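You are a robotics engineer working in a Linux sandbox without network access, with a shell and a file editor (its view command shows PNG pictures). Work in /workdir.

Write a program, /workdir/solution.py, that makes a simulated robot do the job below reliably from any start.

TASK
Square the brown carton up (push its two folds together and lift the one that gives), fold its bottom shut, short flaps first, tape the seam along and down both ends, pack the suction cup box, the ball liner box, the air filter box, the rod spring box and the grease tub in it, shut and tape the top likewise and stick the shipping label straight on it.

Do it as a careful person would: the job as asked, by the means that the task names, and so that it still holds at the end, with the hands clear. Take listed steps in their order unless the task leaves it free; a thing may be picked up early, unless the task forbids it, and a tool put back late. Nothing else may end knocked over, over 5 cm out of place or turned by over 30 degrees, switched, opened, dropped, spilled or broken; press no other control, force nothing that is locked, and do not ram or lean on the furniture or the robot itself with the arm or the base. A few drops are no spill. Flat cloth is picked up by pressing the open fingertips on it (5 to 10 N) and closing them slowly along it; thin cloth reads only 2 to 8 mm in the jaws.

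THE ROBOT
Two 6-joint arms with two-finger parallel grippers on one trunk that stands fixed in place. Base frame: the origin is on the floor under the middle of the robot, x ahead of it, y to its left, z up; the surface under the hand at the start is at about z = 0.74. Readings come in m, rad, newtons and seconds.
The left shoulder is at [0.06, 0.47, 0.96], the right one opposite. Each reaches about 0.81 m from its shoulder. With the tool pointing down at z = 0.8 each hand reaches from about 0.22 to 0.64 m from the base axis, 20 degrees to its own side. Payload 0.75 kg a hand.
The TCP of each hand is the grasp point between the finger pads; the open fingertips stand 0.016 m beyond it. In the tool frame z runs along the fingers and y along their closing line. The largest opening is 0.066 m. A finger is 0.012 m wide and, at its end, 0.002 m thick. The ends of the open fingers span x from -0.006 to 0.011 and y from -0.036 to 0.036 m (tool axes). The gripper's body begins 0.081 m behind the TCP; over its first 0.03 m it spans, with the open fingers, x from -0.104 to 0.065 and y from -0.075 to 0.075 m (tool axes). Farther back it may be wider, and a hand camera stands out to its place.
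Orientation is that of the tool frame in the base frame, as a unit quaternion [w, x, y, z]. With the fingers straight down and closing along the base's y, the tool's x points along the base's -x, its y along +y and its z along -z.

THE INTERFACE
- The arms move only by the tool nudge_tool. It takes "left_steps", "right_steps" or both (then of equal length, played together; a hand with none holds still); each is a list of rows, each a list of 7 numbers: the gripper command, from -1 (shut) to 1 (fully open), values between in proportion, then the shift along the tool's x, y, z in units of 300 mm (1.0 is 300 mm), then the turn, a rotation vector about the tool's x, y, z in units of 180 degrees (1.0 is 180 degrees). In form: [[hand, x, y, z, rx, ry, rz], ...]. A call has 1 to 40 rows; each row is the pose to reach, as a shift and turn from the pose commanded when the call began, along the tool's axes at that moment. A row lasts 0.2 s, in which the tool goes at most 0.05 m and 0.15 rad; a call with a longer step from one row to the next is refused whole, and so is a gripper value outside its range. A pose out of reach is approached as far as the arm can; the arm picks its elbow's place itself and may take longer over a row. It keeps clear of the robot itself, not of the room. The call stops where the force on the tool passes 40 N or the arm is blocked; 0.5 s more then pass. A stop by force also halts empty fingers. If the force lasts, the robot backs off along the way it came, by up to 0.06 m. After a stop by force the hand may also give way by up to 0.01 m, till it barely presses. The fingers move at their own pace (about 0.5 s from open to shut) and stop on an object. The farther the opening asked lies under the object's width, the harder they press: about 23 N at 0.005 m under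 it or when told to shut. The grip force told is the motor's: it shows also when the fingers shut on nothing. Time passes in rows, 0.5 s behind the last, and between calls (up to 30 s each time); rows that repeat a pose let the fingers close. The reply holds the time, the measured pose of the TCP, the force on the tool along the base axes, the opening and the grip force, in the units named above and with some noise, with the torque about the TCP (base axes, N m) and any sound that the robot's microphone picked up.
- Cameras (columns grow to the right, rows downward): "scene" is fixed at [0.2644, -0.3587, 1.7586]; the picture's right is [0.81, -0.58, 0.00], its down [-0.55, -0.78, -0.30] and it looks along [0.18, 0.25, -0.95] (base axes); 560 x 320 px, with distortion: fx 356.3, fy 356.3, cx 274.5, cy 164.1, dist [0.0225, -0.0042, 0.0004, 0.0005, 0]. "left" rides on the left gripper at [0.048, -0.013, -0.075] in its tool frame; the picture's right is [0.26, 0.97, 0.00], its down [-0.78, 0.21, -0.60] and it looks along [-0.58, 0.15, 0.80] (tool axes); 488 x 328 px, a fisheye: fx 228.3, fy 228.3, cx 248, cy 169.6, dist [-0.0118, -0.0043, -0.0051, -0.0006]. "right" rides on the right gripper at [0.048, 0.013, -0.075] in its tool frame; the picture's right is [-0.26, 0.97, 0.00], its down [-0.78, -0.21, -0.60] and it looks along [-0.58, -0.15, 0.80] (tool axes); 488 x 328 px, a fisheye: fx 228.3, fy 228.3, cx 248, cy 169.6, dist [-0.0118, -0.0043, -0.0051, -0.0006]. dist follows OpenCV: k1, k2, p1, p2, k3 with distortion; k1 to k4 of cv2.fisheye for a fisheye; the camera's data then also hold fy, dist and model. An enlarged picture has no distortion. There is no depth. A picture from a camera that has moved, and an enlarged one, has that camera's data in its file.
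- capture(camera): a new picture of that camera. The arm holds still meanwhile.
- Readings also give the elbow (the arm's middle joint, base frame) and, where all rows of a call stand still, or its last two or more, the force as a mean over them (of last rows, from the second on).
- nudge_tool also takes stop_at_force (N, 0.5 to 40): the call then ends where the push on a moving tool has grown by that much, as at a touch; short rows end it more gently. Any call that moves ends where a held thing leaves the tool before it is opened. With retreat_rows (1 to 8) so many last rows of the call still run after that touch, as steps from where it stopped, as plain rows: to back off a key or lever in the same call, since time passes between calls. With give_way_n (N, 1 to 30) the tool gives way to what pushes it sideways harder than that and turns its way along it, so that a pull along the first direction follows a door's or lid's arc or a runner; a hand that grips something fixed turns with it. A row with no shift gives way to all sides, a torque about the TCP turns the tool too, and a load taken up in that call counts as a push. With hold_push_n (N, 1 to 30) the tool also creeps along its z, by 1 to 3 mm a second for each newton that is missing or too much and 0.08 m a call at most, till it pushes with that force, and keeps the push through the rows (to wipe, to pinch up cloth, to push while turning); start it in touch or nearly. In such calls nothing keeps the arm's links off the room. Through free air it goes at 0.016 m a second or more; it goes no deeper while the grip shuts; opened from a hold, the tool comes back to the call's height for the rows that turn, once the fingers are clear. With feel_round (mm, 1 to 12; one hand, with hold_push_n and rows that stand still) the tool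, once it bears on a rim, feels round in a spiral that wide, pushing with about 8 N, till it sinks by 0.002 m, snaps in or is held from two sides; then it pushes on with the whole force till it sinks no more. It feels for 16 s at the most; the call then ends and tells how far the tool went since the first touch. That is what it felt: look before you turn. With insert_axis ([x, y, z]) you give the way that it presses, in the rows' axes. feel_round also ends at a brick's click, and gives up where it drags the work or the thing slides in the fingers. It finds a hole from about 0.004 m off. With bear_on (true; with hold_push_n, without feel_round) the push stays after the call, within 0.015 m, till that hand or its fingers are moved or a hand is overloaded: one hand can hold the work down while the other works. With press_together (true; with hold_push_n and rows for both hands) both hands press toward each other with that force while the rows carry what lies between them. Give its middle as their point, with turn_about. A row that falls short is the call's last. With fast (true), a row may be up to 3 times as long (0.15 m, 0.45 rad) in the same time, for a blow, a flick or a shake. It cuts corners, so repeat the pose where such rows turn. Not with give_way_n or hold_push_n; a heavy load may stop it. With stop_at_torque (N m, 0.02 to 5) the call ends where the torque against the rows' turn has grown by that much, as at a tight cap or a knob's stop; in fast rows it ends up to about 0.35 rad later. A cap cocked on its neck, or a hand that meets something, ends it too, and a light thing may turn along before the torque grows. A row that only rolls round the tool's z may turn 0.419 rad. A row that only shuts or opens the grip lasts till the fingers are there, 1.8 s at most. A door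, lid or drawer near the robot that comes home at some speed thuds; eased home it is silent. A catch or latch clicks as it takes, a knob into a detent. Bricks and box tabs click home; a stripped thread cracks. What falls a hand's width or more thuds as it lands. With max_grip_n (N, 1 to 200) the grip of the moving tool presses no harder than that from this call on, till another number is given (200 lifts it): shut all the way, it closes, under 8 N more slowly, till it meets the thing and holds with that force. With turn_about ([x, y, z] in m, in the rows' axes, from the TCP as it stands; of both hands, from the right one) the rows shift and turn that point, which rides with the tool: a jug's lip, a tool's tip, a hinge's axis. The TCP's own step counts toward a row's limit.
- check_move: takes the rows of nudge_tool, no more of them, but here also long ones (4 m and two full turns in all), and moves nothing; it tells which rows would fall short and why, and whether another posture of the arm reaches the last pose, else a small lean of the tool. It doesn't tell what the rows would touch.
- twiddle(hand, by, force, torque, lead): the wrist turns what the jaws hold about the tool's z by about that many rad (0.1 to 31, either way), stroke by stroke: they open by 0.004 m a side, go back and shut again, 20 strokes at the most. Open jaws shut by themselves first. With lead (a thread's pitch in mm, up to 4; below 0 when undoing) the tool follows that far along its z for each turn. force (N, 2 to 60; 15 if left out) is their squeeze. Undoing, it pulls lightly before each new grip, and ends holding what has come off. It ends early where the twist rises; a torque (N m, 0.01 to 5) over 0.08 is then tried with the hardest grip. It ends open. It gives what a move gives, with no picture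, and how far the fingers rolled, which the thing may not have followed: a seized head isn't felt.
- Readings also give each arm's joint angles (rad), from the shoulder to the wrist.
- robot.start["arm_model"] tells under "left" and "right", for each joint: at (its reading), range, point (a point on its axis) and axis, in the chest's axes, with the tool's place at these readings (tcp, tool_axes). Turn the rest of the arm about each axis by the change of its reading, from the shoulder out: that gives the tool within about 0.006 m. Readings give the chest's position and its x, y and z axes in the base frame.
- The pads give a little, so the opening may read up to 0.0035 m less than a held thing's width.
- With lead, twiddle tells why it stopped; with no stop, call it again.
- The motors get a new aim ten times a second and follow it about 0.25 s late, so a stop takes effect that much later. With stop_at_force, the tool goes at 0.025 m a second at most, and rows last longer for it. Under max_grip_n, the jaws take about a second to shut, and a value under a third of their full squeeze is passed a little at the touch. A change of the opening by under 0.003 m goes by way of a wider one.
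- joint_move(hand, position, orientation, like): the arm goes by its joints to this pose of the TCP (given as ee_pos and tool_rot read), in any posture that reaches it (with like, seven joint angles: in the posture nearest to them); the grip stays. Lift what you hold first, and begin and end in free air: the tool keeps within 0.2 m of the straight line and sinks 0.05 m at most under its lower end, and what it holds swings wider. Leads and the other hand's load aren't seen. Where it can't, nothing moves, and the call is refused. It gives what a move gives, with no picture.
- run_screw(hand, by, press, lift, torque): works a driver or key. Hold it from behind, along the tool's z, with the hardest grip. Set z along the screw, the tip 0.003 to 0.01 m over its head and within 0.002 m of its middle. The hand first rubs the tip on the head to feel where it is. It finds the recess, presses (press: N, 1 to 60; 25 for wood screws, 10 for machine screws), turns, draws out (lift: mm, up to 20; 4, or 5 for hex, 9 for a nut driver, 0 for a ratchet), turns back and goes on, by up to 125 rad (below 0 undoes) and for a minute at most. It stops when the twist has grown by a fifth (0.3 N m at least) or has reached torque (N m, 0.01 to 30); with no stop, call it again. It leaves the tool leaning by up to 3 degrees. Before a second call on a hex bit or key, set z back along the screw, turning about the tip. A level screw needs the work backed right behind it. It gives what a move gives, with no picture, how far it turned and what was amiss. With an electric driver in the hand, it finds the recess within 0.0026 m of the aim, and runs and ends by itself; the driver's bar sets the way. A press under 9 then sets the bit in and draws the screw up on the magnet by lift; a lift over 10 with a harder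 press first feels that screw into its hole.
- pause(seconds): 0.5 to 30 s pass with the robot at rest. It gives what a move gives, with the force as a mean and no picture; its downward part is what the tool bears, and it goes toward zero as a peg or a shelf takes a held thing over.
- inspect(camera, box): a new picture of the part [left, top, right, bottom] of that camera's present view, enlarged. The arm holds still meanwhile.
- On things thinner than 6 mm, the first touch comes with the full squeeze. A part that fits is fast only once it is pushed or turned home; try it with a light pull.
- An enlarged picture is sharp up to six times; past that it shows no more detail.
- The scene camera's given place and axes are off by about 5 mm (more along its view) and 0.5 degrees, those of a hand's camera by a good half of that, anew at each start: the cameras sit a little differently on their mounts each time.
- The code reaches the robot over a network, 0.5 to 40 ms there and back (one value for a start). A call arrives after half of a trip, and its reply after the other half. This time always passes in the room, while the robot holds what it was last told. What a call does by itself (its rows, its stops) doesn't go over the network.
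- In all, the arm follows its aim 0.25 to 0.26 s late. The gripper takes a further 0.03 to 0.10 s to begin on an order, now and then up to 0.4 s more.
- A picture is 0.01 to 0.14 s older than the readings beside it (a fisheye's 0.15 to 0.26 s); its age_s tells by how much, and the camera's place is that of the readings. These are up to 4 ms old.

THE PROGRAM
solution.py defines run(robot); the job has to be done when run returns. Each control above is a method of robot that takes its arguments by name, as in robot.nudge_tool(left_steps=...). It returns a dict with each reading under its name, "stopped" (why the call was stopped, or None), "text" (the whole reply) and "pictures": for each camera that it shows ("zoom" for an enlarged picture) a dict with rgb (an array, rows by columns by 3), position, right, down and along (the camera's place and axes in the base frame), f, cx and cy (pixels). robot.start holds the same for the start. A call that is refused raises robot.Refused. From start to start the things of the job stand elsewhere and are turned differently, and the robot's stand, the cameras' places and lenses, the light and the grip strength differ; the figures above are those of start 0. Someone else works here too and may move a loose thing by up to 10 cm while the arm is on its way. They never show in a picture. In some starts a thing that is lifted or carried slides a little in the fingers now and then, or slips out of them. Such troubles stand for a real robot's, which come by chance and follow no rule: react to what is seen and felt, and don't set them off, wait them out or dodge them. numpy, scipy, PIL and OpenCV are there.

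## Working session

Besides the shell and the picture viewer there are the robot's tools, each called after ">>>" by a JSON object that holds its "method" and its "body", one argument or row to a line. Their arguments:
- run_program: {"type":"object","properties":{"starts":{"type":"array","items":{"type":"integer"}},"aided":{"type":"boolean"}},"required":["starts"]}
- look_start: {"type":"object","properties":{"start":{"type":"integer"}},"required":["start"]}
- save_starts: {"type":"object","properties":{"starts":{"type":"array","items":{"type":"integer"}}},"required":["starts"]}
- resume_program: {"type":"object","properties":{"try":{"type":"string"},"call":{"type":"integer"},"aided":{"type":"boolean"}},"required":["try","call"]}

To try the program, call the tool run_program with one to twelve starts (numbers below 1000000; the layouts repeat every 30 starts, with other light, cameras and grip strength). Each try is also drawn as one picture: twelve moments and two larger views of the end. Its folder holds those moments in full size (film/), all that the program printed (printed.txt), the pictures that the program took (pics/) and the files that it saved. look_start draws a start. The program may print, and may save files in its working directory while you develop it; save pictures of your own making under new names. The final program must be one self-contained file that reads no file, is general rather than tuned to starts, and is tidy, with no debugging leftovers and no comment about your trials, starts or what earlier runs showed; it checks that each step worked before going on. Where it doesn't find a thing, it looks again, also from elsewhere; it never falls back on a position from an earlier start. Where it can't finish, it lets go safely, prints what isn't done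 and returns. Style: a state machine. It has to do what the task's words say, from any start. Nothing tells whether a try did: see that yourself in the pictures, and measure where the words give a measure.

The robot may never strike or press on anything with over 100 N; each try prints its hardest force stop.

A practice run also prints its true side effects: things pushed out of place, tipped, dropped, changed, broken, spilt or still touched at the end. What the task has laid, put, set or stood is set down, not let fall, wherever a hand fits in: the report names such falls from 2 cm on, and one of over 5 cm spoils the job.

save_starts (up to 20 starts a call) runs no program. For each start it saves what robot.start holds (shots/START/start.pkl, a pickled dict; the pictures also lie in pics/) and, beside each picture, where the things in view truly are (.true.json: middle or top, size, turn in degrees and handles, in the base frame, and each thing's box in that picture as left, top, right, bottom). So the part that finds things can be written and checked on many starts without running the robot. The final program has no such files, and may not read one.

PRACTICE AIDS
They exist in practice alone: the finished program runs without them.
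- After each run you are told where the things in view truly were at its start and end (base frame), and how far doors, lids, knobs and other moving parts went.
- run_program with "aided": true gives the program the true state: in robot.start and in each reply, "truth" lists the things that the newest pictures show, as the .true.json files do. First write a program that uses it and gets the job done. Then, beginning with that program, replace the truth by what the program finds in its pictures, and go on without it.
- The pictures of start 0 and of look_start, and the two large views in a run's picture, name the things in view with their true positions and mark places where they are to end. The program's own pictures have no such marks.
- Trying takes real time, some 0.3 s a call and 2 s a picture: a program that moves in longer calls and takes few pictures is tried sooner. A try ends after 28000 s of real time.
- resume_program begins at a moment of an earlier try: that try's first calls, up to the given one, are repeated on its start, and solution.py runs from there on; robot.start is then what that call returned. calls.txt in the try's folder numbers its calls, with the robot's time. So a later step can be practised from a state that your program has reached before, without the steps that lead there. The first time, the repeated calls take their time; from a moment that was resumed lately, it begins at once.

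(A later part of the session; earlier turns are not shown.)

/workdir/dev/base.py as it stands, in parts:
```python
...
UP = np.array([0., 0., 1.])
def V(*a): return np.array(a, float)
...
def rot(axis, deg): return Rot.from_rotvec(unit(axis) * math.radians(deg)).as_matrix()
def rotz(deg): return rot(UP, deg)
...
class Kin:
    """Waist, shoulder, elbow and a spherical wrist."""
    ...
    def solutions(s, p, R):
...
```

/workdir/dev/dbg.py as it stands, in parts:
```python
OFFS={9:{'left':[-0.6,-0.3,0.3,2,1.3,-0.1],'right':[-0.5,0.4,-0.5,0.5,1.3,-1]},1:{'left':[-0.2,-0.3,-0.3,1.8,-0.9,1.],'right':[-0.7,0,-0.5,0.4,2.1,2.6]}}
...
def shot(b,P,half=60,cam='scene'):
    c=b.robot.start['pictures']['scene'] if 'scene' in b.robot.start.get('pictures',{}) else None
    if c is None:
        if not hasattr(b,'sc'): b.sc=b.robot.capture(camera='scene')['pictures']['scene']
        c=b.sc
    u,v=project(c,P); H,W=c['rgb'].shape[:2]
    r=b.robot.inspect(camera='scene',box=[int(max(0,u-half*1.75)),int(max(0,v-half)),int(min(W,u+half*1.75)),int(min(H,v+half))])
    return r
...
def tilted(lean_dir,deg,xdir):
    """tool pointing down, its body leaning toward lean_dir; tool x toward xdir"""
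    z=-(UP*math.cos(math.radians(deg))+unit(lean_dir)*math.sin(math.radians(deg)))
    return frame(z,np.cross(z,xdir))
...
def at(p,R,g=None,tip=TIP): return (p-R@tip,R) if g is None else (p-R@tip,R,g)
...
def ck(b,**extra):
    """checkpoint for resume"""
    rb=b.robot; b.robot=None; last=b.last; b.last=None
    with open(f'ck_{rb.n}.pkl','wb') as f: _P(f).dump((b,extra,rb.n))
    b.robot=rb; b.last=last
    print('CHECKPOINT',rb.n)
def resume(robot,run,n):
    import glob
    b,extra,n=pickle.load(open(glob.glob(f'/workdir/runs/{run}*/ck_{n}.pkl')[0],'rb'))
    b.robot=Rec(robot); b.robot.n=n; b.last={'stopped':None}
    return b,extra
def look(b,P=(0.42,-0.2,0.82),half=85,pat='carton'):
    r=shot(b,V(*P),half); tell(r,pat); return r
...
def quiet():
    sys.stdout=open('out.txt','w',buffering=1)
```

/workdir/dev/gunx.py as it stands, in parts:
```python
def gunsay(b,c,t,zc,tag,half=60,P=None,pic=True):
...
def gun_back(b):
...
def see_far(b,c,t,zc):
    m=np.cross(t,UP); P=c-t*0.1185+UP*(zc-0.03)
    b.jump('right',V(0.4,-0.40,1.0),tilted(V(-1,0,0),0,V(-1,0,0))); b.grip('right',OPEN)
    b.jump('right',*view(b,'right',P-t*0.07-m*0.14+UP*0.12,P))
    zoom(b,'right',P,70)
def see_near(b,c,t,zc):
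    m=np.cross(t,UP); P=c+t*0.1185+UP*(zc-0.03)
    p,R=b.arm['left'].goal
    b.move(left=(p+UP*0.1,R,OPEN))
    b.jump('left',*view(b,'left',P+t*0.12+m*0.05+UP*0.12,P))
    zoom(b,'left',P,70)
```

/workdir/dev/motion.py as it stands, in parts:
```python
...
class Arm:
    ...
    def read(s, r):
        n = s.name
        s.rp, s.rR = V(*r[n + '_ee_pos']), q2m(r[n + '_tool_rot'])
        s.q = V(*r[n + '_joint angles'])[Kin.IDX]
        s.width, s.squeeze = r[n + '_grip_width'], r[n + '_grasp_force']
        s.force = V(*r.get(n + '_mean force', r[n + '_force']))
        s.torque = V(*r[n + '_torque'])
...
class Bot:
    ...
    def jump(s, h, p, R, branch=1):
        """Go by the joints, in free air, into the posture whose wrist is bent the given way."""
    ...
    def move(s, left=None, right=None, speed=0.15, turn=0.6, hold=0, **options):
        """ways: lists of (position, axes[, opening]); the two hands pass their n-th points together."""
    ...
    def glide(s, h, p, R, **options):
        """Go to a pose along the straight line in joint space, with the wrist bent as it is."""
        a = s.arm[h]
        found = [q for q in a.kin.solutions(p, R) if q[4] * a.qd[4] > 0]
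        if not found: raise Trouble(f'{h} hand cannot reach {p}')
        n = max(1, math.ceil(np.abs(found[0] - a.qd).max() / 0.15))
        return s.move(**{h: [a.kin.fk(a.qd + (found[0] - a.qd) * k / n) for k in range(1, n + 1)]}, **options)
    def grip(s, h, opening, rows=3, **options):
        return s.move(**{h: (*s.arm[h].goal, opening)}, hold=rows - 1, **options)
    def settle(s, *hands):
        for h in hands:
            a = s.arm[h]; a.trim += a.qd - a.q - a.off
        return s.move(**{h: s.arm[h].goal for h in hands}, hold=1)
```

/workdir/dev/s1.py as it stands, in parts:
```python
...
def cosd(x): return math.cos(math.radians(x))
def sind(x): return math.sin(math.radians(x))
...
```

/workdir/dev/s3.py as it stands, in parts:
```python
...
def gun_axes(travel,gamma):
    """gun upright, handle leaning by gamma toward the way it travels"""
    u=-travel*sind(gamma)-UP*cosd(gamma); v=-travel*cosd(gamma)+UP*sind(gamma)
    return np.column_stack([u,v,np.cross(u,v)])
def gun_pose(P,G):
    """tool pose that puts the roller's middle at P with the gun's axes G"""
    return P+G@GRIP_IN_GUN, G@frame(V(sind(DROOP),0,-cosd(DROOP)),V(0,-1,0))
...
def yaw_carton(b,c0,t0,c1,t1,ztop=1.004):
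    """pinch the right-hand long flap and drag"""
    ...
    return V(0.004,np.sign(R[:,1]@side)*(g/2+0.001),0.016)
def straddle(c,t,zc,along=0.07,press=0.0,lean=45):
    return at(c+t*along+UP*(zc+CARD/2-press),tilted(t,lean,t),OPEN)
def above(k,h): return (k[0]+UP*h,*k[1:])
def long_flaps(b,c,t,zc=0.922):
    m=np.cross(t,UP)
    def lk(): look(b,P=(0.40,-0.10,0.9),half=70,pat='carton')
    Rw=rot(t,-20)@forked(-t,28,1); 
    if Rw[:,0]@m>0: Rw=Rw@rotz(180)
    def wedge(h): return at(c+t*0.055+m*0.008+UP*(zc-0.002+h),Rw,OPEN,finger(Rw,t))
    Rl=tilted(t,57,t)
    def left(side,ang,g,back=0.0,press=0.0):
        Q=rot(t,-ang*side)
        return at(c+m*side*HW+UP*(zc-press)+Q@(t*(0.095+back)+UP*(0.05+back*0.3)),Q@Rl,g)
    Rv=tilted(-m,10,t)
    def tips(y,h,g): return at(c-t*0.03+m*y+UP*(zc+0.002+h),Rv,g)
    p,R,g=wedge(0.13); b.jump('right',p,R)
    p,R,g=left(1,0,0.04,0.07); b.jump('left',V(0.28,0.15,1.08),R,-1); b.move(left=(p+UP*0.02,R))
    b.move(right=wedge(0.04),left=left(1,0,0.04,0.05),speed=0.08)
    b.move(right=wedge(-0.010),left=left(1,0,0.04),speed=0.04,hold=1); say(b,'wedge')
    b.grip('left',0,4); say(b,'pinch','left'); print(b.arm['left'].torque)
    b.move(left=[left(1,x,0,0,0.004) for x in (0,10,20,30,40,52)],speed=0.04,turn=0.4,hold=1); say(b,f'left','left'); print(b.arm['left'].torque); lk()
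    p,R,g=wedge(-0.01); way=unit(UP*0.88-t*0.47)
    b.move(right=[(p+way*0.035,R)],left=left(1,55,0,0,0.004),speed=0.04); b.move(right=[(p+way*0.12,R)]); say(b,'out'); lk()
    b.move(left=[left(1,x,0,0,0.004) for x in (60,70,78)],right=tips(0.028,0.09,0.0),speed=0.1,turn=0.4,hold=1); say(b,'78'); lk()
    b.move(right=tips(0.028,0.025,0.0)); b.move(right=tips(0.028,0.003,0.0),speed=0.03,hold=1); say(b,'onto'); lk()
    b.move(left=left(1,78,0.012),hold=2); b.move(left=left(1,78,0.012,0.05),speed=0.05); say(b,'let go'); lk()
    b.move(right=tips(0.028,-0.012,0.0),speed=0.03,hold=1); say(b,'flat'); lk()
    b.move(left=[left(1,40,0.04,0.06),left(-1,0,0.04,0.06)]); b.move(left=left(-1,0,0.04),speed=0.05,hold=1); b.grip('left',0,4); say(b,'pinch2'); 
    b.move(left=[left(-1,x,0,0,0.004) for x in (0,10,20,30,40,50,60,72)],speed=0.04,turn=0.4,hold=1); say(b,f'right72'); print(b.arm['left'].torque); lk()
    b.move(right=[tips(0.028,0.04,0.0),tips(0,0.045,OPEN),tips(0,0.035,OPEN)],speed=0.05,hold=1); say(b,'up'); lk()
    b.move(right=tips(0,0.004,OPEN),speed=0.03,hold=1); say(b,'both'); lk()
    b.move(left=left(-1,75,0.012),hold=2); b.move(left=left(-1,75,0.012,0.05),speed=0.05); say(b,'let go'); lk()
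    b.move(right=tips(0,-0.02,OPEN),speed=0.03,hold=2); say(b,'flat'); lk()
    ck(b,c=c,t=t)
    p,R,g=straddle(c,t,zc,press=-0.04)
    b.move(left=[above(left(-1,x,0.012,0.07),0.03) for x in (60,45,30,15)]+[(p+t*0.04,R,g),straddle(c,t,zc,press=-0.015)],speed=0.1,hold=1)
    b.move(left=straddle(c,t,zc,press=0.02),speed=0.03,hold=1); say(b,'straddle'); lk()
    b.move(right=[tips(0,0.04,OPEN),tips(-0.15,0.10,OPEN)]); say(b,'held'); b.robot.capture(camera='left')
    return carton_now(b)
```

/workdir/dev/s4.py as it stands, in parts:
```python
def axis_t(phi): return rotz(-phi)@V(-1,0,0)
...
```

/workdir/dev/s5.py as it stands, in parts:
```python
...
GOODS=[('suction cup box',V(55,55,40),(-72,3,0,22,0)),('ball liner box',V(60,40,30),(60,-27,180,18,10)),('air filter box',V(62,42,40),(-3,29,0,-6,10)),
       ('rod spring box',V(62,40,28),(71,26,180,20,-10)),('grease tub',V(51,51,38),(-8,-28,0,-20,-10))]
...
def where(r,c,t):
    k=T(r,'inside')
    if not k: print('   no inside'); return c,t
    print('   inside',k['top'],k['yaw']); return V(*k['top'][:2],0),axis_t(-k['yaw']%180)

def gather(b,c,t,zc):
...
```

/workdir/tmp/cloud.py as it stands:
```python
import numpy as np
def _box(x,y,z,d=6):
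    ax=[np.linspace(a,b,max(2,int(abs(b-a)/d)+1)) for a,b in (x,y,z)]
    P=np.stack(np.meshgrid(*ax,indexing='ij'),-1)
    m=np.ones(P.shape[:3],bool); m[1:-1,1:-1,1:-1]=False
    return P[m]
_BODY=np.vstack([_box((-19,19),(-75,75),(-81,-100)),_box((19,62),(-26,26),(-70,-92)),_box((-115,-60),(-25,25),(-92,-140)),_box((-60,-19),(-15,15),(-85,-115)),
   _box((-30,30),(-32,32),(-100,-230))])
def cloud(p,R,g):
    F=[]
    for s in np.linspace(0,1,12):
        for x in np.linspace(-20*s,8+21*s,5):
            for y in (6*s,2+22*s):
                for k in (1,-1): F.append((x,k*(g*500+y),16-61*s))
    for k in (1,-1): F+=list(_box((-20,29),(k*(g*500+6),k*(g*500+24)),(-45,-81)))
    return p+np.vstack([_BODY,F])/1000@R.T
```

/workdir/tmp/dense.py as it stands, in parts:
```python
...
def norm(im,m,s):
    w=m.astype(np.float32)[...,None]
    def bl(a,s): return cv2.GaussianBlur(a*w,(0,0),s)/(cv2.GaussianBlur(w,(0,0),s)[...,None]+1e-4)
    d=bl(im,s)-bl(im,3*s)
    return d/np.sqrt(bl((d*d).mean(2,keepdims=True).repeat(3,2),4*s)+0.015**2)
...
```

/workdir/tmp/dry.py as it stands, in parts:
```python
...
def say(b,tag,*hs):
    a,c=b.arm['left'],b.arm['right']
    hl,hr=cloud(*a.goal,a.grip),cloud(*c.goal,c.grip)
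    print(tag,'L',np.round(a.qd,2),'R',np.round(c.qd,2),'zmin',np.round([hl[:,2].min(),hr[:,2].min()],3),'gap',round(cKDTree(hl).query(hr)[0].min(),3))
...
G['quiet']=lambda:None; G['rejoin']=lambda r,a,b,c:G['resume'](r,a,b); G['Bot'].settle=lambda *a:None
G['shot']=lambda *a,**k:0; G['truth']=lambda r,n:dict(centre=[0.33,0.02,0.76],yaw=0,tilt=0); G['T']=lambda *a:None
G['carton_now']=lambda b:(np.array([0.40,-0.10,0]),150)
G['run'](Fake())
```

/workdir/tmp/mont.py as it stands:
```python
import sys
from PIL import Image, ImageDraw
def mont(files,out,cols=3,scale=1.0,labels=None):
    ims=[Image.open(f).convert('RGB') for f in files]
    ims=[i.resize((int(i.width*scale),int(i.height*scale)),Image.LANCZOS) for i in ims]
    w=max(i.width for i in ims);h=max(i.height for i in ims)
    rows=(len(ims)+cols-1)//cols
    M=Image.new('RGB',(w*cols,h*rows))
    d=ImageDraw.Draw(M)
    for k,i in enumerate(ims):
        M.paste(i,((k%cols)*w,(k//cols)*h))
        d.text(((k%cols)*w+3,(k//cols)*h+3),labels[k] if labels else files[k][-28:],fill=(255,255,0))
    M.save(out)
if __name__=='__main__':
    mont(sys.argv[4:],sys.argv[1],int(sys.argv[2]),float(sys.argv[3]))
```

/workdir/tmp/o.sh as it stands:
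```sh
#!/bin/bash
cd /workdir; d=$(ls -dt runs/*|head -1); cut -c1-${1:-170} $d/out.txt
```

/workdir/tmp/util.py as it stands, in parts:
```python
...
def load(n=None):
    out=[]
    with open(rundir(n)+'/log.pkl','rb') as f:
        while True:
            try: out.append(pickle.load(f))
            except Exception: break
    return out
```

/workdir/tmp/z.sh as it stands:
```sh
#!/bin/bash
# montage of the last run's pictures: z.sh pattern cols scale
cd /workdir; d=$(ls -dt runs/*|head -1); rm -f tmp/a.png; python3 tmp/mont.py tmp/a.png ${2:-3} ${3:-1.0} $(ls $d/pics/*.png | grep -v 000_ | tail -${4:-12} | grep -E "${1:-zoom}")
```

```bash
cd /workdir; tmp/o.sh 170 | grep -vE "^ *$|lifted|^relay|^left| in r | at "; tmp/z.sh zoom 5 0.55 25
```

```text
#279 down r p [ 0.479 -0.231  0.787] err [-1.5 -0.1 -1.8] [ 0.1 -0.   0. ] F [ 0. -0.  1.] w 0.0528 
   packed [-74.   3. 767.] -91.00000000000003 0 carton ([0.437, -0.173, 0.748], -51.0)
CHECKPOINT 284
   relayed [0.351, 0.026, 0.755] 91.0 0 aimed [0.34  0.02  0.755]
#315 down r p [ 0.419 -0.11   0.78 ] err [-0.8 -0.5 -2.1] [-0.1 -0.   0.2] F [0. 0. 1.] w 0.0382 
   packed [ 60. -29. 762.] -270.0 0 carton ([0.437, -0.173, 0.748], -51.0)
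CHECKPOINT 319
   relayed [0.319, 0.031, 0.76] -30.0 0 aimed [0.31 0.02 0.76]
#347 down r p [ 0.416 -0.194  0.791] err [-0.3 -0.2 -1.9] [0.1 0.2 0. ] F [2. 1. 2.] w 0.0 
   packed [315. -56. 760.] -159.00000000000003 0 carton ([0.437, -0.173, 0.748], -50.0)
CHECKPOINT 352
   relayed [0.348, 0.024, 0.754] -90.0 0 aimed [0.34  0.02  0.754]
#383 down r p [ 0.371 -0.135  0.78 ] err [-1.3 -0.3 -0.7] [-0.   0.   0.3] F [1. 2. 1.] w 0.039 
   packed [ 72.  29. 761.] -90.00000000000003 0 carton ([0.438, -0.172, 0.748], -51.0)
CHECKPOINT 387
   relayed [0.349, 0.026, 0.759] 114.0 0 aimed [0.34  0.02  0.759]
#416 down r p [ 0.464 -0.16   0.792] err [0.1 1.8 0.3] [0.3 0.1 0.2] F [0. 1. 2.] w 0.0477 
   packed [ -5. -29. 763.] -244.00000000000003 0 carton ([0.438, -0.172, 0.748], -51.0)
CHECKPOINT 421
    c [0.501, -0.121, 0.793] y-51.0 t90; c back top flap -68; c back wall 88; c right top flap 0; c right wall 92
   inside [0.438, -0.172, 0.748] -51.0
#425 outside l p [0.529 0.027 0.864] err [2.  2.2 2.5] [-0.1 -0.2  0.3] F [-1.  0.  2.] w 0.0 
#425 outside r p [ 0.249 -0.241  0.869] err [-0.6  0.6  0.7] [-0.1  0.4 -0.3] F [-1.  1.  2.] w 0.0657 
#426 -50 l p [ 0.491 -0.004  0.891] err [ 4.5  4.1 -3.8] [0.2 0.2 0.4] F [ 6. -3. -3.] w 0.0 
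#426 -50 r p [ 0.288 -0.208  0.899] err [-2.6 -0.6 -2.4] [-0.1  0.5  0.4] F [-5. -4.  1.] w 0.0657 
    c back top flap -46; c front top flap -44; c left top flap -0
#428 -5 l p [ 0.462 -0.028  0.91 ] err [ 9.7  8.7 -3.2] [ 0.4 -0.2  1.4] F [ 1.  2. -3.] w 0.0 
#428 -5 r p [ 0.324 -0.179  0.917] err [-1.   0.2 -1.4] [-0.1 -0.3  0.2] F [-5. -4.  2.] w 0.0657 
    c back top flap -10; c front top flap -8; c left top flap -0
#430 25 l p [ 0.443 -0.046  0.911] err [12.6  9.3  0.2] [ 0.4 -0.5  1.4] F [-1.  6. -1.] w 0.0 
#430 25 r p [ 0.344 -0.162  0.913] err [-3.2 -0.2 -1.9] [-0.3  0.1  0.1] F [-6. -4.  0.] w 0.0657 
    c back top flap 24; c front top flap 5; c left top flap 0
#432 45 l p [ 0.445 -0.048  0.908] err [27.6 18.   7.2] [-0.5 -0.8  3. ] F [-2. 10.  4.] w 0.0 
#432 45 r p [ 0.359 -0.154  0.904] err [-1.4 -2.9 -1.2] [-0.3  0.2 -0.1] F [-6. -7.  2.] w 0.0652 
    c back top flap 43; c front top flap 4; c left top flap -2; c right top flap 0
    c [0.501, -0.128, 0.792] y-50.0 t90; c back top flap 8; c back wall 88; c front top flap -16; c left top flap -2; c left wall 92; c right top flap 0
   inside [0.439, -0.181, 0.748] -50.0
CHECKPOINT 437
#441 pinch r p [ 0.377 -0.233  0.906] err [ 0.4  0.5 -0.8] [ 0.1  0.  -0.3] F [ 0. -0.  4.] w 0.0026 
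#442 turned r p [ 0.357 -0.173  0.908] err [ 1.  -2.6 -1.4] [-0.3  0.2 -0.4] F [-4. -4. -2.] w 0.0025 
    c [0.468, -0.055, 0.792] y-43.0 t90; c back top flap 0; c back wall 88; c left top flap -2; c right top flap 0
   inside [0.412, -0.115, 0.748] -43.0
CHECKPOINT 446
#450 outside l p [ 0.315 -0.004  0.918] err [-1.1 -2.6  1.3] [-0.1 -0.1 -0.3] F [ 0. -0.  3.] w 0.0 
#450 outside r p [ 0.531 -0.203  0.922] err [ 2.3 -0.7  3.2] [ 0.1 -0.3 -0.3] F [ 0. -0.  2.] w 0.0 
#451 90 l p [ 0.371 -0.061  0.869] err [-3.9 -3.7  7.2] [-0.7 -0.3 -0.3] F [-6.  8.  2.] w 0.0 
#451 90 r p [ 0.474 -0.151  0.87 ] err [ 5.7 -4.5  6.5] [ 0.5 -0.5 -0.9] F [ 2. -2.  4.] w 0.0 
    c back top flap 0; c front top flap -16; c left top flap 81; c right top flap 76
#453 135 l p [ 0.368 -0.055  0.828] err [-0.2 -4.6  9.2] [-1.2 -0.5 -0.3] F [ 1. -2.  4.] w 0.0 
#453 135 r p [ 0.476 -0.151  0.826] err [1.1 1.  5.7] [ 0.6 -0.5 -0.3] F [0. 1. 5.] w 0.0 
    c front top flap -16; c left top flap 123; c right top flap 122
    c [0.471, -0.059, 0.792] y-43.0 t90; c back bottom flap 90; c back top flap 0; c back wall 88; c front bottom flap 90; c front top flap -16; c left bottom flap 90; c 
   inside [0.415, -0.119, 0.748] -43.0
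CHECKPOINT 458
```

View /workdir/tmp/a.png

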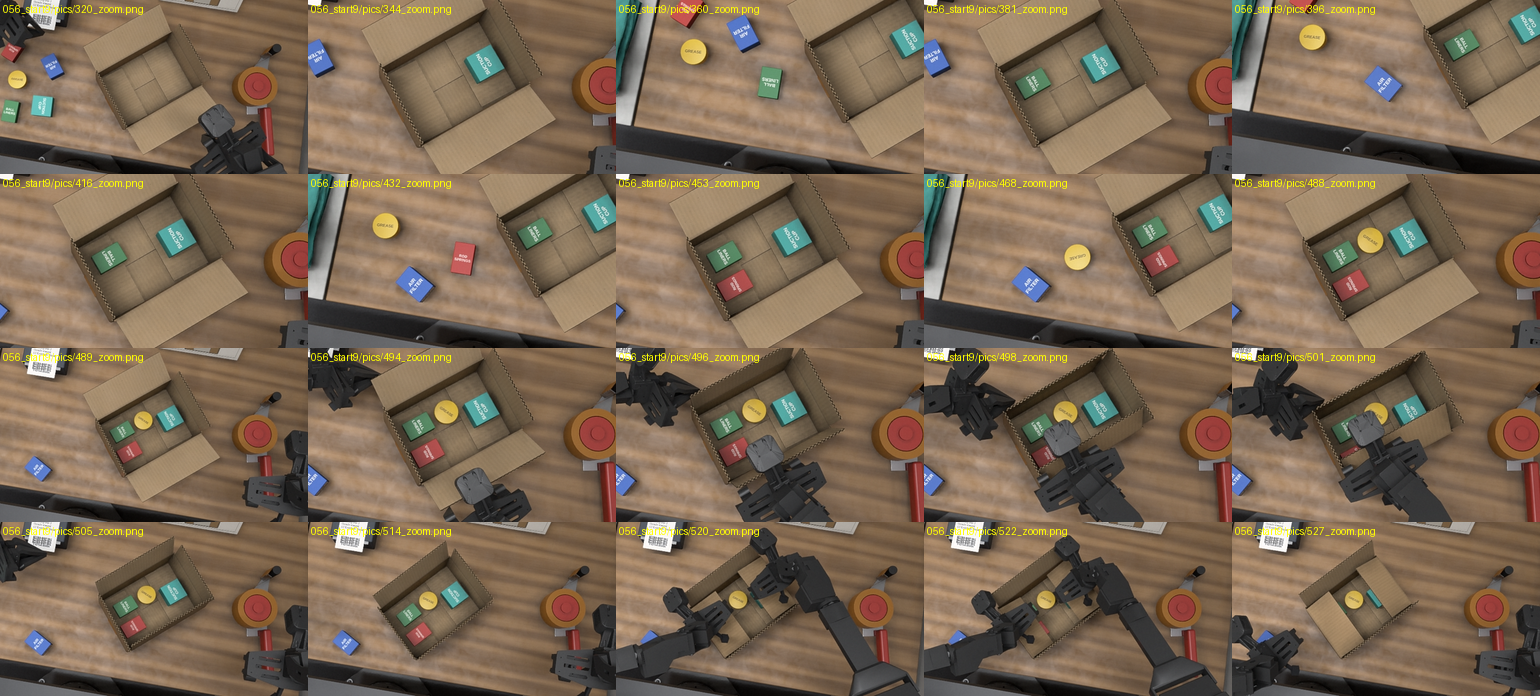

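```bash
cd /workdir
python3 - <<'EOF'
s=open('dev/s3.py').read()
s=s.replace("def long_flaps(b,c,t,zc=0.922):","def long_flaps(b,c,t,zc=0.922,a0=0):")
s=s.replace("left(1,0,0.04","left(1,a0,0.04").replace("for x in (0,10,20,30,40,52)","for x in (a0,0,10,20,30,40,52)")
s=s.replace("def lk(): look(b,P=(0.40,-0.10,0.9),half=70,pat='carton')","def lk(): look(b,P=(0.40,-0.10,0.85),half=70,pat='top')")
open('dev/s3.py','w').write(s)
EOF
cat > dev/s6.py <<'EOF'
def gun_pick(b):
    G=V(0.434,-0.486,0.769); u=rotz(10)@V(1,0,0); v=np.cross(UP,u)
    k=[t for t in shot(b,G)['truth'] if 'gun' in t['name']]; print(k)
    if k: G=V(*k[0]['centre']); u=rotz(k[0]['yaw'])@V(1,0,0); v=np.cross(UP,u)
    RC=G+u*0.034+v*0.0077
    R=tilted(-u,10,u); p=RC-u*0.08-v*0.027; p[2]=0.769
    b.jump('right',p+UP*0.14,R)
    b.move(right=[(p+UP*0.08,R,0.05),(p+UP*0.02,R)]); b.move(right=(p,R),speed=0.04); b.settle('right'); say(b,'at','right')
    b.grip('right',0.0,4); say(b,'grip','right')
    F=RC+u*0.118-v*0.027; F[2]=0.743
    def arc(a): return (F+rot(v,a)@(p-F),rotz(a/4)@tilted(-u,max(0,10-a/3),u))
    b.move(right=[arc(a) for a in (10,20,30,40,50,60)],speed=0.08,hold=1); say(b,'arc','right')
    b.move(right=(V(0.42,-0.46,1.10),rotz(40)@tilted(-u,0,u)),speed=0.1); say(b,'up','right')
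def tape(b,c,t,zc):
    m=np.cross(t,UP); E,r=0.1185,0.0123
    def roller(al,z,g,y=0): return gun_pose(c+t*al+m*y+UP*(zc+z),gun_axes(t,g))
    def go(tag,keys,speed=0.02,pic=True):
        b.move(right=[roller(*x) for x in keys],speed=speed,turn=0.4,hold=1); gunsay(b,c,t,zc,tag,pic=pic,P=c+UP*zc)
    b.glide('right',*roller(-0.17,0.06,10),turn=0.5); b.settle('right')
    go('beside',[(-0.17,0.02,18),(-0.16,-0.058,12)],speed=0.1)
    go('on',[(-E-r+0.035,-0.058,12,0.004)],speed=0.04)
    go('far',[(-E-r+0.035,-0.04,18,0.004),(-E-r+0.035,-0.004,18,0.004)],speed=0.012)
    go('edge',[(-E-r+0.02,0.002,16),(-E+0.004,r-0.008,13),(-E+0.02,r-0.008,12)],speed=0.012)
    go('top',[(-0.04,r-0.008,12)])
    d=m*cosd(30)+t*sind(30); Rh=tilted(d,55,d)
    def hold(h): return at(c+t*0.0+m*0.05+UP*(zc+h),Rh,0.0)
    p,R=b.arm['left'].goal
    b.move(left=[(p+UP*0.05,R),(p+UP*0.08+t*0.05+m*0.12,R)],speed=0.08)
    b.jump('left',*above(hold(0.05),0.03)[:2]); b.move(left=hold(0.02)); b.move(left=hold(-0.025),speed=0.03,hold=1)
    go('top2',[(0.04,r-0.008,28),(E-0.005,r-0.008,46)])
    go('past',[(E+0.01,r-0.008,50),(E+0.04,0.004,70),(E+0.038,-0.003,82)],speed=0.03)
    go('on',[(E+r-0.02,-0.003,82)],speed=0.03)
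    go('near',[(E+r-0.02,-0.058,82)],speed=0.012)
    go('off',[(E+r+0.03,-0.058,82),(E+0.11,-0.02,70),(E+0.1,0.08,60)],speed=0.05)
    go('up',[(0,0.13,20),(-0.15,0.15,10)],speed=0.1)
EOF
cat > dev/e17.py <<'EOF'
def run(robot):
    quiet(); b,x=resume(robot,'056',458); c,t=x['c'],x['t']; zc=0.846
    c1,yaw=long_flaps(b,c,t,zc,-16); c,t=c1,axis_t(-yaw%180); print(c,yaw); zc=0.848
    b.move(left=straddle(c,t,zc,0.05,0.03),speed=0.03); ck(b,c=c,t=t)
    gun_pick(b); c,t=where(look(b),c,t); ck(b,c=c,t=t)
    tape(b,c,t,zc); see_near(b,c,t,zc); gun_back(b); see_far(b,c,t,zc)
    b.jump('right',V(0.3,-0.40,1.05),tilted(V(-1,0,0),0,V(-1,0,0))); b.jump('left',V(0.3,0.3,1.0),tilted(V(-1,1,0),10,V(-1,1,0)))
    c,t=where(look(b),c,t); ck(b,c=c,t=t)
EOF
cat > dev/r.sh <<'EOF'
#!/bin/bash
cd /workdir; dev/run.sh dev/s1.py dev/s2.py dev/s3.py dev/s4.py dev/gunx.py dev/s5.py dev/s6.py "$@"
EOF
chmod +x dev/r.sh; dev/r.sh dev/e17.py; sed -i "s/G\['shot'\]=lambda \*a,\*\*k:0/G['shot']=lambda *a,**k:dict(truth=[])/; s/(np.array(\[0.40,-0.10,0\]),150)/(np.array([0.41,-0.115,0]),-43)/" tmp/dry.py; python3 tmp/dry.py 2>&1| cut -c1-170 | tail -36
```

```text
built
Traceback (most recent call last):
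  File "/workdir/tmp/dry.py", line 25, in <module>
    G['run'](Fake())
    ~~~~~~~~^^^^^^^^
  File "solution.py", line 718, in run
    c1,yaw=long_flaps(b,c,t,zc,-16); c,t=c1,axis_t(-yaw%180); print(c,yaw); zc=0.848
           ~~~~~~~~~~^^^^^^^^^^^^^^
  File "solution.py", line 440, in long_flaps
    p,R,g=left(1,a0,0.04,0.07); b.jump('left',V(0.28,0.15,1.08),R,-1); b.move(left=(p+UP*0.02,R))
                                                                       ~~~~~~^^^^^^^^^^^^^^^^^^^^
  File "solution.py", line 203, in move
    a.stick = kept; raise Trouble(f'{h} hand cannot reach {p}, {q2}')
                    ^^^^^^^^^^^^^^^^^^^^^^^^^^^^^^^^^^^^^^^^^^^^^^^^^
<run_path>.Trouble: left hand cannot reach [0.3314 0.1016 0.9906], [ 0.9406 -0.0678  2.2344  0.2431 -0.0461  0.0934]
```

```bash
cd /workdir; python3 - <<'EOF'
s=open('dev/s3.py').read()
s=s.replace("Rl=tilted(t,57,t)","Rl=tilted(t,66,t)").replace("b.jump('left',V(0.28,0.15,1.08),R,-1); b.move(left=(p+UP*0.02,R))","b.jump('left',p+UP*0.03,R,-1)")
s=s.replace("""    b.move(left=[above(left(-1,x,0.012,0.07),0.03) for x in (60,45,30,15)]+[(p+t*0.04,R,g),straddle(c,t,zc,press=-0.015)],speed=0.1,hold=1)""",
"""    b.move(left=above(left(-1,60,0.012,0.09),0.05)); b.jump('left',p+t*0.05+UP*0.03,R,np.sign(max(b.arm['left'].kin.solutions(*straddle(c,t,zc)[:2]),key=lambda q:-abs(q[3]))[4])); b.move(left=straddle(c,t,zc,press=-0.015),speed=0.1,hold=1)""")
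s=s.replace("press=0.0,lean=45)","press=0.0,lean=35)")
open('dev/s3.py','w').write(s)
EOF
dev/r.sh dev/e17.py;  python3 tmp/dry.py 2>&1| cut -c1-170 | tail -36
```

```text
built
flat L [ 1.1   0.65  2.11 -0.06 -1.08  1.35] R [0.7  0.53 1.55 0.03 0.88 1.44] zmin [0.797 0.822] gap 0.122
straddle L [ 1.13  0.72  1.34 -0.42  0.55  0.68] R [0.7  0.53 1.55 0.03 0.88 1.44] zmin [0.826 0.822] gap 0.038
held L [ 1.13  0.72  1.34 -0.42  0.55  0.68] R [ 0.65 -0.08  2.01  0.03  1.05  1.38] zmin [0.826 0.942] gap 0.095
[ 0.41  -0.115  0.   ] -43
[]
at L [ 1.12  0.77  1.26 -0.4   0.56  0.65] R [-0.16  0.32  2.29  0.16  0.36  2.66] zmin [0.818 0.753] gap 0.331
grip L [ 1.12  0.77  1.26 -0.4   0.56  0.65] R [-0.16  0.32  2.29  0.16  0.36  2.66] zmin [0.818 0.753] gap 0.331
arc L [ 1.12  0.77  1.26 -0.4   0.56  0.65] R [-0.05  0.38  1.5   0.    1.27  2.66] zmin [0.818 0.911] gap 0.316
up L [ 1.12  0.77  1.26 -0.4   0.56  0.65] R [ 0.03  0.01  1.43 -0.    1.71  2.3 ] zmin [0.818 1.084] gap 0.336
   no inside
beside L [ 1.12  0.77  1.26 -0.4   0.56  0.65] R [ 0.44  0.17  1.86  0.58  0.29 -0.96] zmin [0.818 0.968] gap 0.102
on L [ 1.12  0.77  1.26 -0.4   0.56  0.65] R [ 0.6   0.13  1.92  0.13  0.22 -0.43] zmin [0.818 0.968] gap 0.051
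far L [ 1.12  0.77  1.26 -0.4   0.56  0.65] R [ 0.7   0.05  1.85 -0.3   0.37 -0.04] zmin [0.818 1.02 ] gap 0.061
edge L [ 1.12  0.77  1.26 -0.4   0.56  0.65] R [ 0.59  0.04  1.81  0.09  0.42 -0.39] zmin [0.818 1.03 ] gap 0.089
top L [ 1.12  0.77  1.26 -0.4   0.56  0.65] R [ 0.76  0.01  1.84 -0.22  0.42 -0.  ] zmin [0.818 1.03 ] gap 0.065
top2 L [ 0.73  1.04  0.91  1.08  0.95 -1.63] R [ 1.54  0.45  1.47 -1.19  1.16  0.83] zmin [0.82  0.984] gap 0.159
past L [ 0.73  1.04  0.91  1.08  0.95 -1.63] R [ 1.74  1.13  0.82 -1.47  1.59  0.48] zmin [0.82  0.838] gap 0.229
on L [ 0.73  1.04  0.91  1.08  0.95 -1.63] R [ 1.68  0.98  1.13 -1.49  1.53  0.64] zmin [0.82  0.838] gap 0.187
near L [ 0.73  1.04  0.91  1.08  0.95 -1.63] R [ 1.68  1.1   1.08 -1.49  1.52  0.72] zmin [0.82  0.783] gap 0.187
Traceback (most recent call last):
  File "/workdir/tmp/dry.py", line 25, in <module>
    G['run'](Fake())
    ~~~~~~~~^^^^^^^^
  File "solution.py", line 721, in run
    tape(b,c,t,zc); see_near(b,c,t,zc); gun_back(b); see_far(b,c,t,zc)
    ~~~~^^^^^^^^^^
  File "solution.py", line 714, in tape
    go('off',[(E+r+0.03,-0.058,82),(E+0.11,-0.02,70),(E+0.1,0.08,60)],speed=0.05)
    ~~^^^^^^^^^^^^^^^^^^^^^^^^^^^^^^^^^^^^^^^^^^^^^^^^^^^^^^^^^^^^^^^^^^^^^^^^^^^
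  File "solution.py", line 698, in go
    b.move(right=[roller(*x) for x in keys],speed=speed,turn=0.4,hold=1); gunsay(b,c,t,zc,tag,pic=pic,P=c+UP*zc)
    ~~~~~~^^^^^^^^^^^^^^^^^^^^^^^^^^^^^^^^^^^^^^^^^^^^^^^^^^^^^^^^^^^^^^
  File "solution.py", line 203, in move
    a.stick = kept; raise Trouble(f'{h} hand cannot reach {p}, {q2}')
                    ^^^^^^^^^^^^^^^^^^^^^^^^^^^^^^^^^^^^^^^^^^^^^^^^^
<run_path>.Trouble: right hand cannot reach [0.1751 0.1082 0.8522], None
```

```bash
cd /workdir; sed -i 's/\[(E+r+0.03,-0.058,82),(E+0.11,-0.02,70),(E+0.1,0.08,60)\]/[(E+r+0.02,-0.058,82),(E+0.07,0.06,60)]/' dev/s6.py; dev/r.sh dev/e17.py;  python3 tmp/dry.py 2>&1| cut -c1-170 | (head -11; echo; tail -4)
```

```text
built
wedge L [ 0.93  0.43  1.99  0.13 -0.45  0.21] R [ 0.61  0.6   1.6   0.75  0.87 -0.78] zmin [0.87  0.802] gap 0.08
pinch L [ 0.93  0.43  1.99  0.13 -0.45  0.21] R [ 0.61  0.6   1.6   0.75  0.87 -0.78] zmin [0.87  0.802] gap 0.096
[-0.05  0.   -0.06]
left L [ 1.28  0.68  1.75  1.18 -0.93 -1.62] R [ 0.61  0.6   1.6   0.75  0.87 -0.78] zmin [0.83  0.802] gap 0.05
[-0.05  0.   -0.06]
out L [ 1.29  0.7   1.74  1.18 -0.96 -1.66] R [ 0.49  0.48  1.41  0.63  1.17 -0.64] zmin [0.824 0.908] gap 0.119
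78 L [ 1.34  0.86  1.65  1.14 -1.17 -1.96] R [0.71 0.5  1.22 0.02 1.25 1.46] zmin [0.784 0.938] gap 0.145
onto L [ 1.34  0.86  1.65  1.14 -1.17 -1.96] R [0.71 0.58 1.38 0.02 1.01 1.45] zmin [0.784 0.851] gap 0.105
let go L [ 1.43  0.78  1.8   1.2  -1.25 -1.9 ] R [0.71 0.58 1.38 0.02 1.01 1.45] zmin [0.792 0.851] gap 0.133
flat L [ 1.43  0.78  1.8   1.2  -1.25 -1.9 ] R [0.71 0.6  1.39 0.02 0.97 1.45] zmin [0.792 0.836] gap 0.127
pinch2 L [ 1.38  0.61  1.62  1.33 -0.59 -1.  ] R [0.71 0.6  1.39 0.02 0.97 1.45] zmin [0.878 0.836] gap 0.095

{q2}')
                    ^^^^^^^^^^^^^^^^^^^^^^^^^^^^^^^^^^^^^^^^^^^^^^^^^
<run_path>.Trouble: right hand cannot reach [0.1751 0.1081 0.8522], None
```

```bash
cd /workdir; sed -i 's/\[(E+r+0.02,-0.058,82),(E+0.07,0.06,60)\]/[(E+r+0.008,-0.058,82),(E+0.035,0.0,70),(E+0.04,0.06,55)]/' dev/s6.py; dev/r.sh dev/e17.py;  python3 tmp/dry.py 2>&1| cut -c1-170 | tail -4
```

```text
built
  File "solution.py", line 203, in move
    a.stick = kept; raise Trouble(f'{h} hand cannot reach {p}, {q2}')
                    ^^^^^^^^^^^^^^^^^^^^^^^^^^^^^^^^^^^^^^^^^^^^^^^^^
<run_path>.Trouble: right hand cannot reach [0.1759 0.1074 0.8537], None
```

```bash
cd /workdir; python3 - <<'EOF'
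import sys,pickle; sys.path[:0]=['dev']
src=''.join(open('dev/'+f).read()+'\n' for f in ('base.py','motion.py','rec.py','dbg.py','s1.py','s3.py','s4.py'))
exec(src)
st=pickle.load(open('shots/9/start.pkl','rb')); k=Kin(st['arm_model']['right'],V(*st['chest position']))
for zc in (0.924,0.848):
  for phi in (25,32,38,43):
    t=axis_t(phi); c=V(0.41,-0.115,0); out=[]
    for al,z,g in ((-0.096,-0.058,12),(-0.04,0.004,12),(0.113,0.004,46),(0.158,0.0,75),(0.111,-0.058,82),(0.139,-0.058,82)):
        p,R=gun_pose(c+t*al+UP*(zc+z),gun_axes(t,g)); w=p-0.2*R[:,2]
        q=[q for q in k.solutions(p,R) if q[4]>0]
        out.append(f"{np.linalg.norm(w-k.shoulder):.3f} "+(f"q1 {q[0][0]:.2f} q5 {q[0][4]:.2f}" if q else 'x'))
    print(zc,phi,' | '.join(out))
print(p,w,R[:,2],k.rng)
EOF
```

```text
0.924 25 0.458 q1 0.51 q5 0.63 | 0.468 q1 0.64 q5 0.73 | 0.417 q1 1.58 q5 0.95 | 0.443 q1 1.87 q5 1.37 | 0.413 q1 1.81 q5 1.38 | 0.431 q1 1.86 q5 1.41
0.924 32 0.444 q1 0.54 q5 0.54 | 0.461 q1 0.68 q5 0.68 | 0.455 q1 1.57 q5 1.06 | 0.495 q1 1.82 q5 1.43 | 0.464 q1 1.76 q5 1.43 | 0.483 q1 1.81 q5 1.46
0.924 38 0.433 q1 0.57 q5 0.49 | 0.458 q1 0.72 q5 0.66 | 0.487 q1 1.55 q5 1.16 | 0.538 q1 1.77 q5 1.50 | 0.506 q1 1.72 q5 1.48 | 0.527 q1 1.76 q5 1.51
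0.924 43 0.426 q1 0.60 q5 0.46 | 0.456 q1 0.76 q5 0.67 | 0.514 q1 1.54 q5 1.25 | 0.573 q1 1.72 q5 1.57 | 0.541 q1 1.68 q5 1.53 | 0.562 q1 1.72 q5 1.57
0.848 25 0.425 q1 0.51 q5 0.45 | 0.425 q1 0.64 q5 0.51 | 0.383 q1 1.58 q5 0.87 | 0.435 q1 1.87 q5 1.36 | 0.422 q1 1.81 q5 1.40 | 0.440 q1 1.86 q5 1.42
0.848 32 0.410 q1 0.54 q5 0.34 | 0.418 q1 0.68 q5 0.44 | 0.423 q1 1.57 q5 0.98 | 0.488 q1 1.82 q5 1.42 | 0.472 q1 1.76 q5 1.43 | 0.491 q1 1.81 q5 1.46
0.848 38 0.398 q1 0.57 q5 0.26 | 0.413 q1 0.72 q5 0.41 | 0.458 q1 1.55 q5 1.08 | 0.532 q1 1.77 q5 1.48 | 0.514 q1 1.72 q5 1.47 | 0.534 q1 1.76 q5 1.51
0.848 43 0.390 q1 0.60 q5 0.22 | 0.412 q1 0.76 q5 0.42 | 0.486 q1 1.54 q5 1.16 | 0.567 q1 1.72 q5 1.54 | 0.548 q1 1.68 q5 1.52 | 0.569 x
[0.1757 0.1076 0.8522] [-0.0222  0.0858  0.8705] [ 0.9899  0.1089 -0.0913] [[-3.0543  3.0543]
 [-1.8151  1.2217]
 [ 0.0349  3.1067]
 [-3.0543  3.0543]
 [-1.8326  2.1991]
 [-3.0543  3.0543]]
```

```bash
cd /workdir; python3 - <<'EOF'
s=open('dev/e17.py').read()
s=s.replace("    c1,yaw=long","    yaw_carton(b,c,t,V(0.41,-0.11,0),axis_t(34),0.927); b.jump('right',V(0.3,-0.40,1.05),tilted(V(-1,0,0),0,V(-1,0,0))); c,t=where(look(b),V(0.41,-0.11,0),axis_t(35))\n    c1,yaw=long")
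open('dev/e17.py','w').write(s)
EOF
sed -i "s/(np.array(\[0.41,-0.115,0\]),-43)/(np.array([0.41,-0.115,0]),-36)/" tmp/dry.py; dev/r.sh dev/e17.py;  python3 tmp/dry.py 2>&1| cut -c1-170 | grep -v '^\[' | cut -c1-130
```

```text
built
pinch L [ 0.74 -0.11  1.73 -0.    1.52  0.74] R [0.77 0.3  1.7  0.   1.15 1.52] zmin [1.034 0.891] gap 0.312
turned L [ 0.74 -0.11  1.73 -0.    1.52  0.74] R [0.77 0.31 1.67 0.   1.16 1.36] zmin [1.034 0.893] gap 0.311
   no inside
wedge L [ 1.05  0.4   2.05  0.59 -0.54 -0.09] R [ 0.62  0.63  1.53  0.72  0.96 -0.84] zmin [0.87  0.802] gap 0.08
pinch L [ 1.05  0.4   2.05  0.59 -0.54 -0.09] R [ 0.62  0.63  1.53  0.72  0.96 -0.84] zmin [0.87  0.802] gap 0.096
left L [ 1.36  0.72  1.67  1.39 -1.06 -1.72] R [ 0.62  0.63  1.53  0.72  0.96 -0.84] zmin [0.83  0.802] gap 0.05
out L [ 1.36  0.74  1.65  1.39 -1.08 -1.77] R [ 0.52  0.55  1.3   0.62  1.28 -0.71] zmin [0.824 0.908] gap 0.119
78 L [ 1.4   0.9   1.53  1.34 -1.27 -2.07] R [0.73 0.53 1.18 0.04 1.27 1.33] zmin [0.784 0.938] gap 0.145
onto L [ 1.4   0.9   1.53  1.34 -1.27 -2.07] R [0.73 0.61 1.34 0.05 1.03 1.32] zmin [0.784 0.851] gap 0.105
let go L [ 1.5   0.84  1.65  1.41 -1.34 -2.02] R [0.73 0.61 1.34 0.05 1.03 1.32] zmin [0.792 0.851] gap 0.133
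flat L [ 1.5   0.84  1.65  1.41 -1.34 -2.02] R [0.73 0.63 1.35 0.05 0.99 1.32] zmin [0.792 0.836] gap 0.127
pinch2 L [ 1.44  0.68  1.48  1.56 -0.74 -1.14] R [0.73 0.63 1.35 0.05 0.99 1.32] zmin [0.878 0.836] gap 0.095
right72 L [ 1.2   0.73  1.88  0.24 -0.92  1.16] R [0.73 0.63 1.35 0.05 0.99 1.32] zmin [0.794 0.836] gap 0.088
up L [ 1.2   0.73  1.88  0.24 -0.92  1.16] R [0.72 0.48 1.45 0.05 1.05 1.31] zmin [0.794 0.877] gap 0.118
both L [ 1.2   0.73  1.88  0.24 -0.92  1.16] R [0.72 0.52 1.49 0.05 0.97 1.3 ] zmin [0.794 0.846] gap 0.098
let go L [ 1.24  0.65  2.09  0.26 -1.08  1.23] R [0.72 0.52 1.49 0.05 0.97 1.3 ] zmin [0.797 0.846] gap 0.132
flat L [ 1.24  0.65  2.09  0.26 -1.08  1.23] R [0.72 0.55 1.51 0.05 0.9  1.3 ] zmin [0.797 0.822] gap 0.122
straddle L [ 1.18  0.72  1.33 -0.55  0.63  0.94] R [0.72 0.55 1.51 0.05 0.9  1.3 ] zmin [0.826 0.822] gap 0.038
held L [ 1.18  0.72  1.33 -0.55  0.63  0.94] R [ 0.61 -0.04  1.96  0.07  1.06  1.19] zmin [0.826 0.942] gap 0.095
at L [ 1.16  0.8   1.2  -0.5   0.65  0.86] R [-0.16  0.32  2.29  0.16  0.36  2.66] zmin [0.818 0.753] gap 0.321
grip L [ 1.16  0.8   1.2  -0.5   0.65  0.86] R [-0.16  0.32  2.29  0.16  0.36  2.66] zmin [0.818 0.753] gap 0.321
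arc L [ 1.16  0.8   1.2  -0.5   0.65  0.86] R [-0.05  0.38  1.5   0.    1.27  2.66] zmin [0.818 0.911] gap 0.312
up L [ 1.16  0.8   1.2  -0.5   0.65  0.86] R [ 0.03  0.01  1.43 -0.    1.71  2.3 ] zmin [0.818 1.084] gap 0.331
   no inside
beside L [ 1.16  0.8   1.2  -0.5   0.65  0.86] R [ 0.41  0.24  1.77  0.75  0.4  -1.22] zmin [0.818 0.968] gap 0.102
on L [ 1.16  0.8   1.2  -0.5   0.65  0.86] R [ 0.56  0.16  1.87  0.57  0.29 -0.95] zmin [0.818 0.968] gap 0.051
far L [ 1.16  0.8   1.2  -0.5   0.65  0.86] R [ 0.65  0.07  1.82  0.07  0.36 -0.49] zmin [0.818 1.02 ] gap 0.061
edge L [ 1.16  0.8   1.2  -0.5   0.65  0.86] R [ 0.55  0.08  1.76  0.36  0.47 -0.74] zmin [0.818 1.03 ] gap 0.089
top L [ 1.16  0.8   1.2  -0.5   0.65  0.86] R [ 0.71  0.02  1.83  0.11  0.42 -0.41] zmin [0.818 1.03 ] gap 0.065
top2 L [ 0.75  0.94  1.11  1.16  0.79 -1.67] R [ 1.56  0.32  1.68 -1.25  1.05  0.87] zmin [0.82  0.984] gap 0.159
past L [ 0.75  0.94  1.11  1.16  0.79 -1.67] R [ 1.8   0.93  1.23 -1.5   1.51  0.69] zmin [0.82  0.838] gap 0.229
on L [ 0.75  0.94  1.11  1.16  0.79 -1.67] R [ 1.74  0.83  1.44 -1.54  1.46  0.8 ] zmin [0.82  0.838] gap 0.187
near L [ 0.75  0.94  1.11  1.16  0.79 -1.67] R [ 1.74  0.96  1.4  -1.55  1.46  0.89] zmin [0.82  0.783] gap 0.187
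off L [ 0.75  0.94  1.11  1.16  0.79 -1.67] R [ 1.7   0.46  1.38 -1.24  1.3   0.67] zmin [0.82  1.008] gap 0.229
up L [ 0.75  0.94  1.11  1.16  0.79 -1.67] R [ 0.41  0.17  1.14  0.34  1.02 -0.67] zmin [0.82  1.176] gap 0.25
   no inside
```

>>> {"method": "resume_program", "body": {
  "try": "056_start9",
  "call": 458,
  "aided": true
}}

```text
start 9: the program crashed; ended at 781 s after 75 calls; force stops 0; side effects: kit gun is still touched; picture: runs/057_start9/film.png
truly, at the start (base frame, m): suction cup box middle [0.324, 0.103, 0.76], turned -176.0 degrees; brown carton inside top [0.365, -0.095, 0.823], turned -90.0 degrees; ball liner box middle [0.295, 0.19, 0.755], turned -90.0 degrees; air filter box middle [0.44, 0.096, 0.76], turned 127.0 degrees; rod spring box middle [0.471, 0.218, 0.754], turned 67.0 degrees; grease tub middle [0.386, 0.185, 0.759], turned -86.0 degrees; shipping label middle [0.59, 0.14, 0.815], turned -90.0 degrees; brown carton front bottom flap middle [0.319, -0.095, 0.742], turned to 0.0 degrees (shut 90.0, open 0.0); brown carton left bottom flap middle [0.323, -0.06, 0.748], turned to 0.0 degrees (shut 90.0, open 0.0); brown carton back bottom flap middle [0.319, -0.255, 0.751], turned to 0.0 degrees (shut 90.0, open 0.0); brown carton left wall middle [0.41, -0.06, 0.748], turned to 2.0 degrees (shut 90.0, open 0.0); brown carton back wall middle [0.41, -0.255, 0.751], turned to 178.0 degrees (shut 90.0, open 0.0); brown carton left top flap middle [0.497, -0.06, 0.748], turned to 0.0 degrees (shut 90.0, open 0.0); brown carton front top flap middle [0.501, -0.095, 0.742], turned to 0.0 degrees (shut 90.0, open 0.0); brown carton back top flap middle [0.501, -0.255, 0.751], turned to 0.0 degrees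 (shut 90.0, open 0.0); folded teal t-shirt middle [0.386, 0.41, 0.791], turned -90.0 degrees
truly, at the end (base frame, m): brown carton middle [0.498, -0.082, 0.792], turned -52.0 degrees; brown carton inside top [0.434, -0.132, 0.748], turned -52.0 degrees; air filter box middle [0.282, 0.107, 0.76], turned -30.0 degrees; grease tub middle [0.459, -0.122, 0.762], turned -117.0 degrees; shipping label middle [0.59, 0.14, 0.815], turned -90.0 degrees; red tape gun middle [0.483, -0.184, 1.006], turned -5.0 degrees; brown carton left top flap middle [0.384, -0.071, 0.839], turned to 90.0 degrees (shut 90.0, open 0.0); brown carton left wall middle [0.36, -0.038, 0.792], turned to 92.0 degrees (shut 90.0, open 0.0); brown carton front top flap middle [0.466, -0.107, 0.843], turned to 90.3 degrees (shut 90.0, open 0.0); brown carton back top flap middle [0.385, -0.163, 0.876], turned to 36.6 degrees (shut 90.0, open 0.0); brown carton right top flap middle [0.48, -0.19, 0.839], turned to 90.0 degrees (shut 90.0, open 0.0); brown carton front bottom flap middle [0.466, -0.107, 0.742], turned to 90.0 degrees (shut 90.0, open 0.0); label feeder middle [0.616, 0.14, 0.777], turned -90.0 degrees; brown carton back wall middle [0.365, -0.178, 0.792], turned to 88.0 degrees (shut 90.0, open 0.0); brown carton back bottom flap middle [0.397, -0.153, 0.742], turned to 90.0 degrees (shut 90.0, open 0.0); brown carton right wall middle [0.503, -0.223, 0.792], turned to 92.0 degrees (shut 90.0, open 0.0)
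truly, parts that move: brown carton front bottom flap turns from 90 (shut) to 0 (open) degrees: 0 at the start, 0 to 90 on the way, 90 at the end; brown carton left bottom flap turns from 90 (shut) to 0 (open) degrees: 0 at the start, 0 to 89.7 on the way, 89.7 at the end; brown carton back bottom flap turns from 90 (shut) to 0 (open) degrees: 0 at the start, 0 to 90 on the way, 90 at the end; brown carton left wall turns from 90 (shut) to 0 (open) degrees: 2 at the start, 2 to 92 on the way, 92 at the end; brown carton back wall turns from 90 (shut) to 0 (open) degrees: 178 at the start, 88 to 178 on the way, 88 at the end; brown carton left top flap turns from 90 (shut) to 0 (open) degrees: 0 at the start, -1.5 to 123 on the way, 90 at the end; brown carton front top flap turns from 90 (shut) to 0 (open) degrees: 0 at the start, -60.6 to 90.3 on the way, 90.3 at the end; brown carton back top flap turns from 90 (shut) to 0 (open) degrees: 0 at the start, -68.7 to 90.3 on the way, 36.6 at the end
Traceback (most recent call last):
  File "solution.py", line 722, in run
    tape(b,c,t,zc); see_near(b,c,t,zc); gun_back(b); see_far(b,c,t,zc)
    ~~~~^^^^^^^^^^
  File "solution.py", line 709, in tape
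    b.jump('left',*above(hold(0.05),0.03)[:2]); b.move(left=hold(0.02)); b.move(left=hold(-0.025),speed=0.03,hold=1)
    ~~~~~~^^^^^^^^^^^^^^^^^^^^^^^^^^^^^^^^^^^^
  File "solution.py", line 169, in jump
    if not found: raise Trouble(f'{h} hand cannot reach {p}')
                  ^^^^^^^^^^^^^^^^^^^^^^^^^^^^^^^^^^^^^^^^^^^
<run_path>.Trouble: left hand cannot reach [ 0.4687 -0.0996  0.9405]
```

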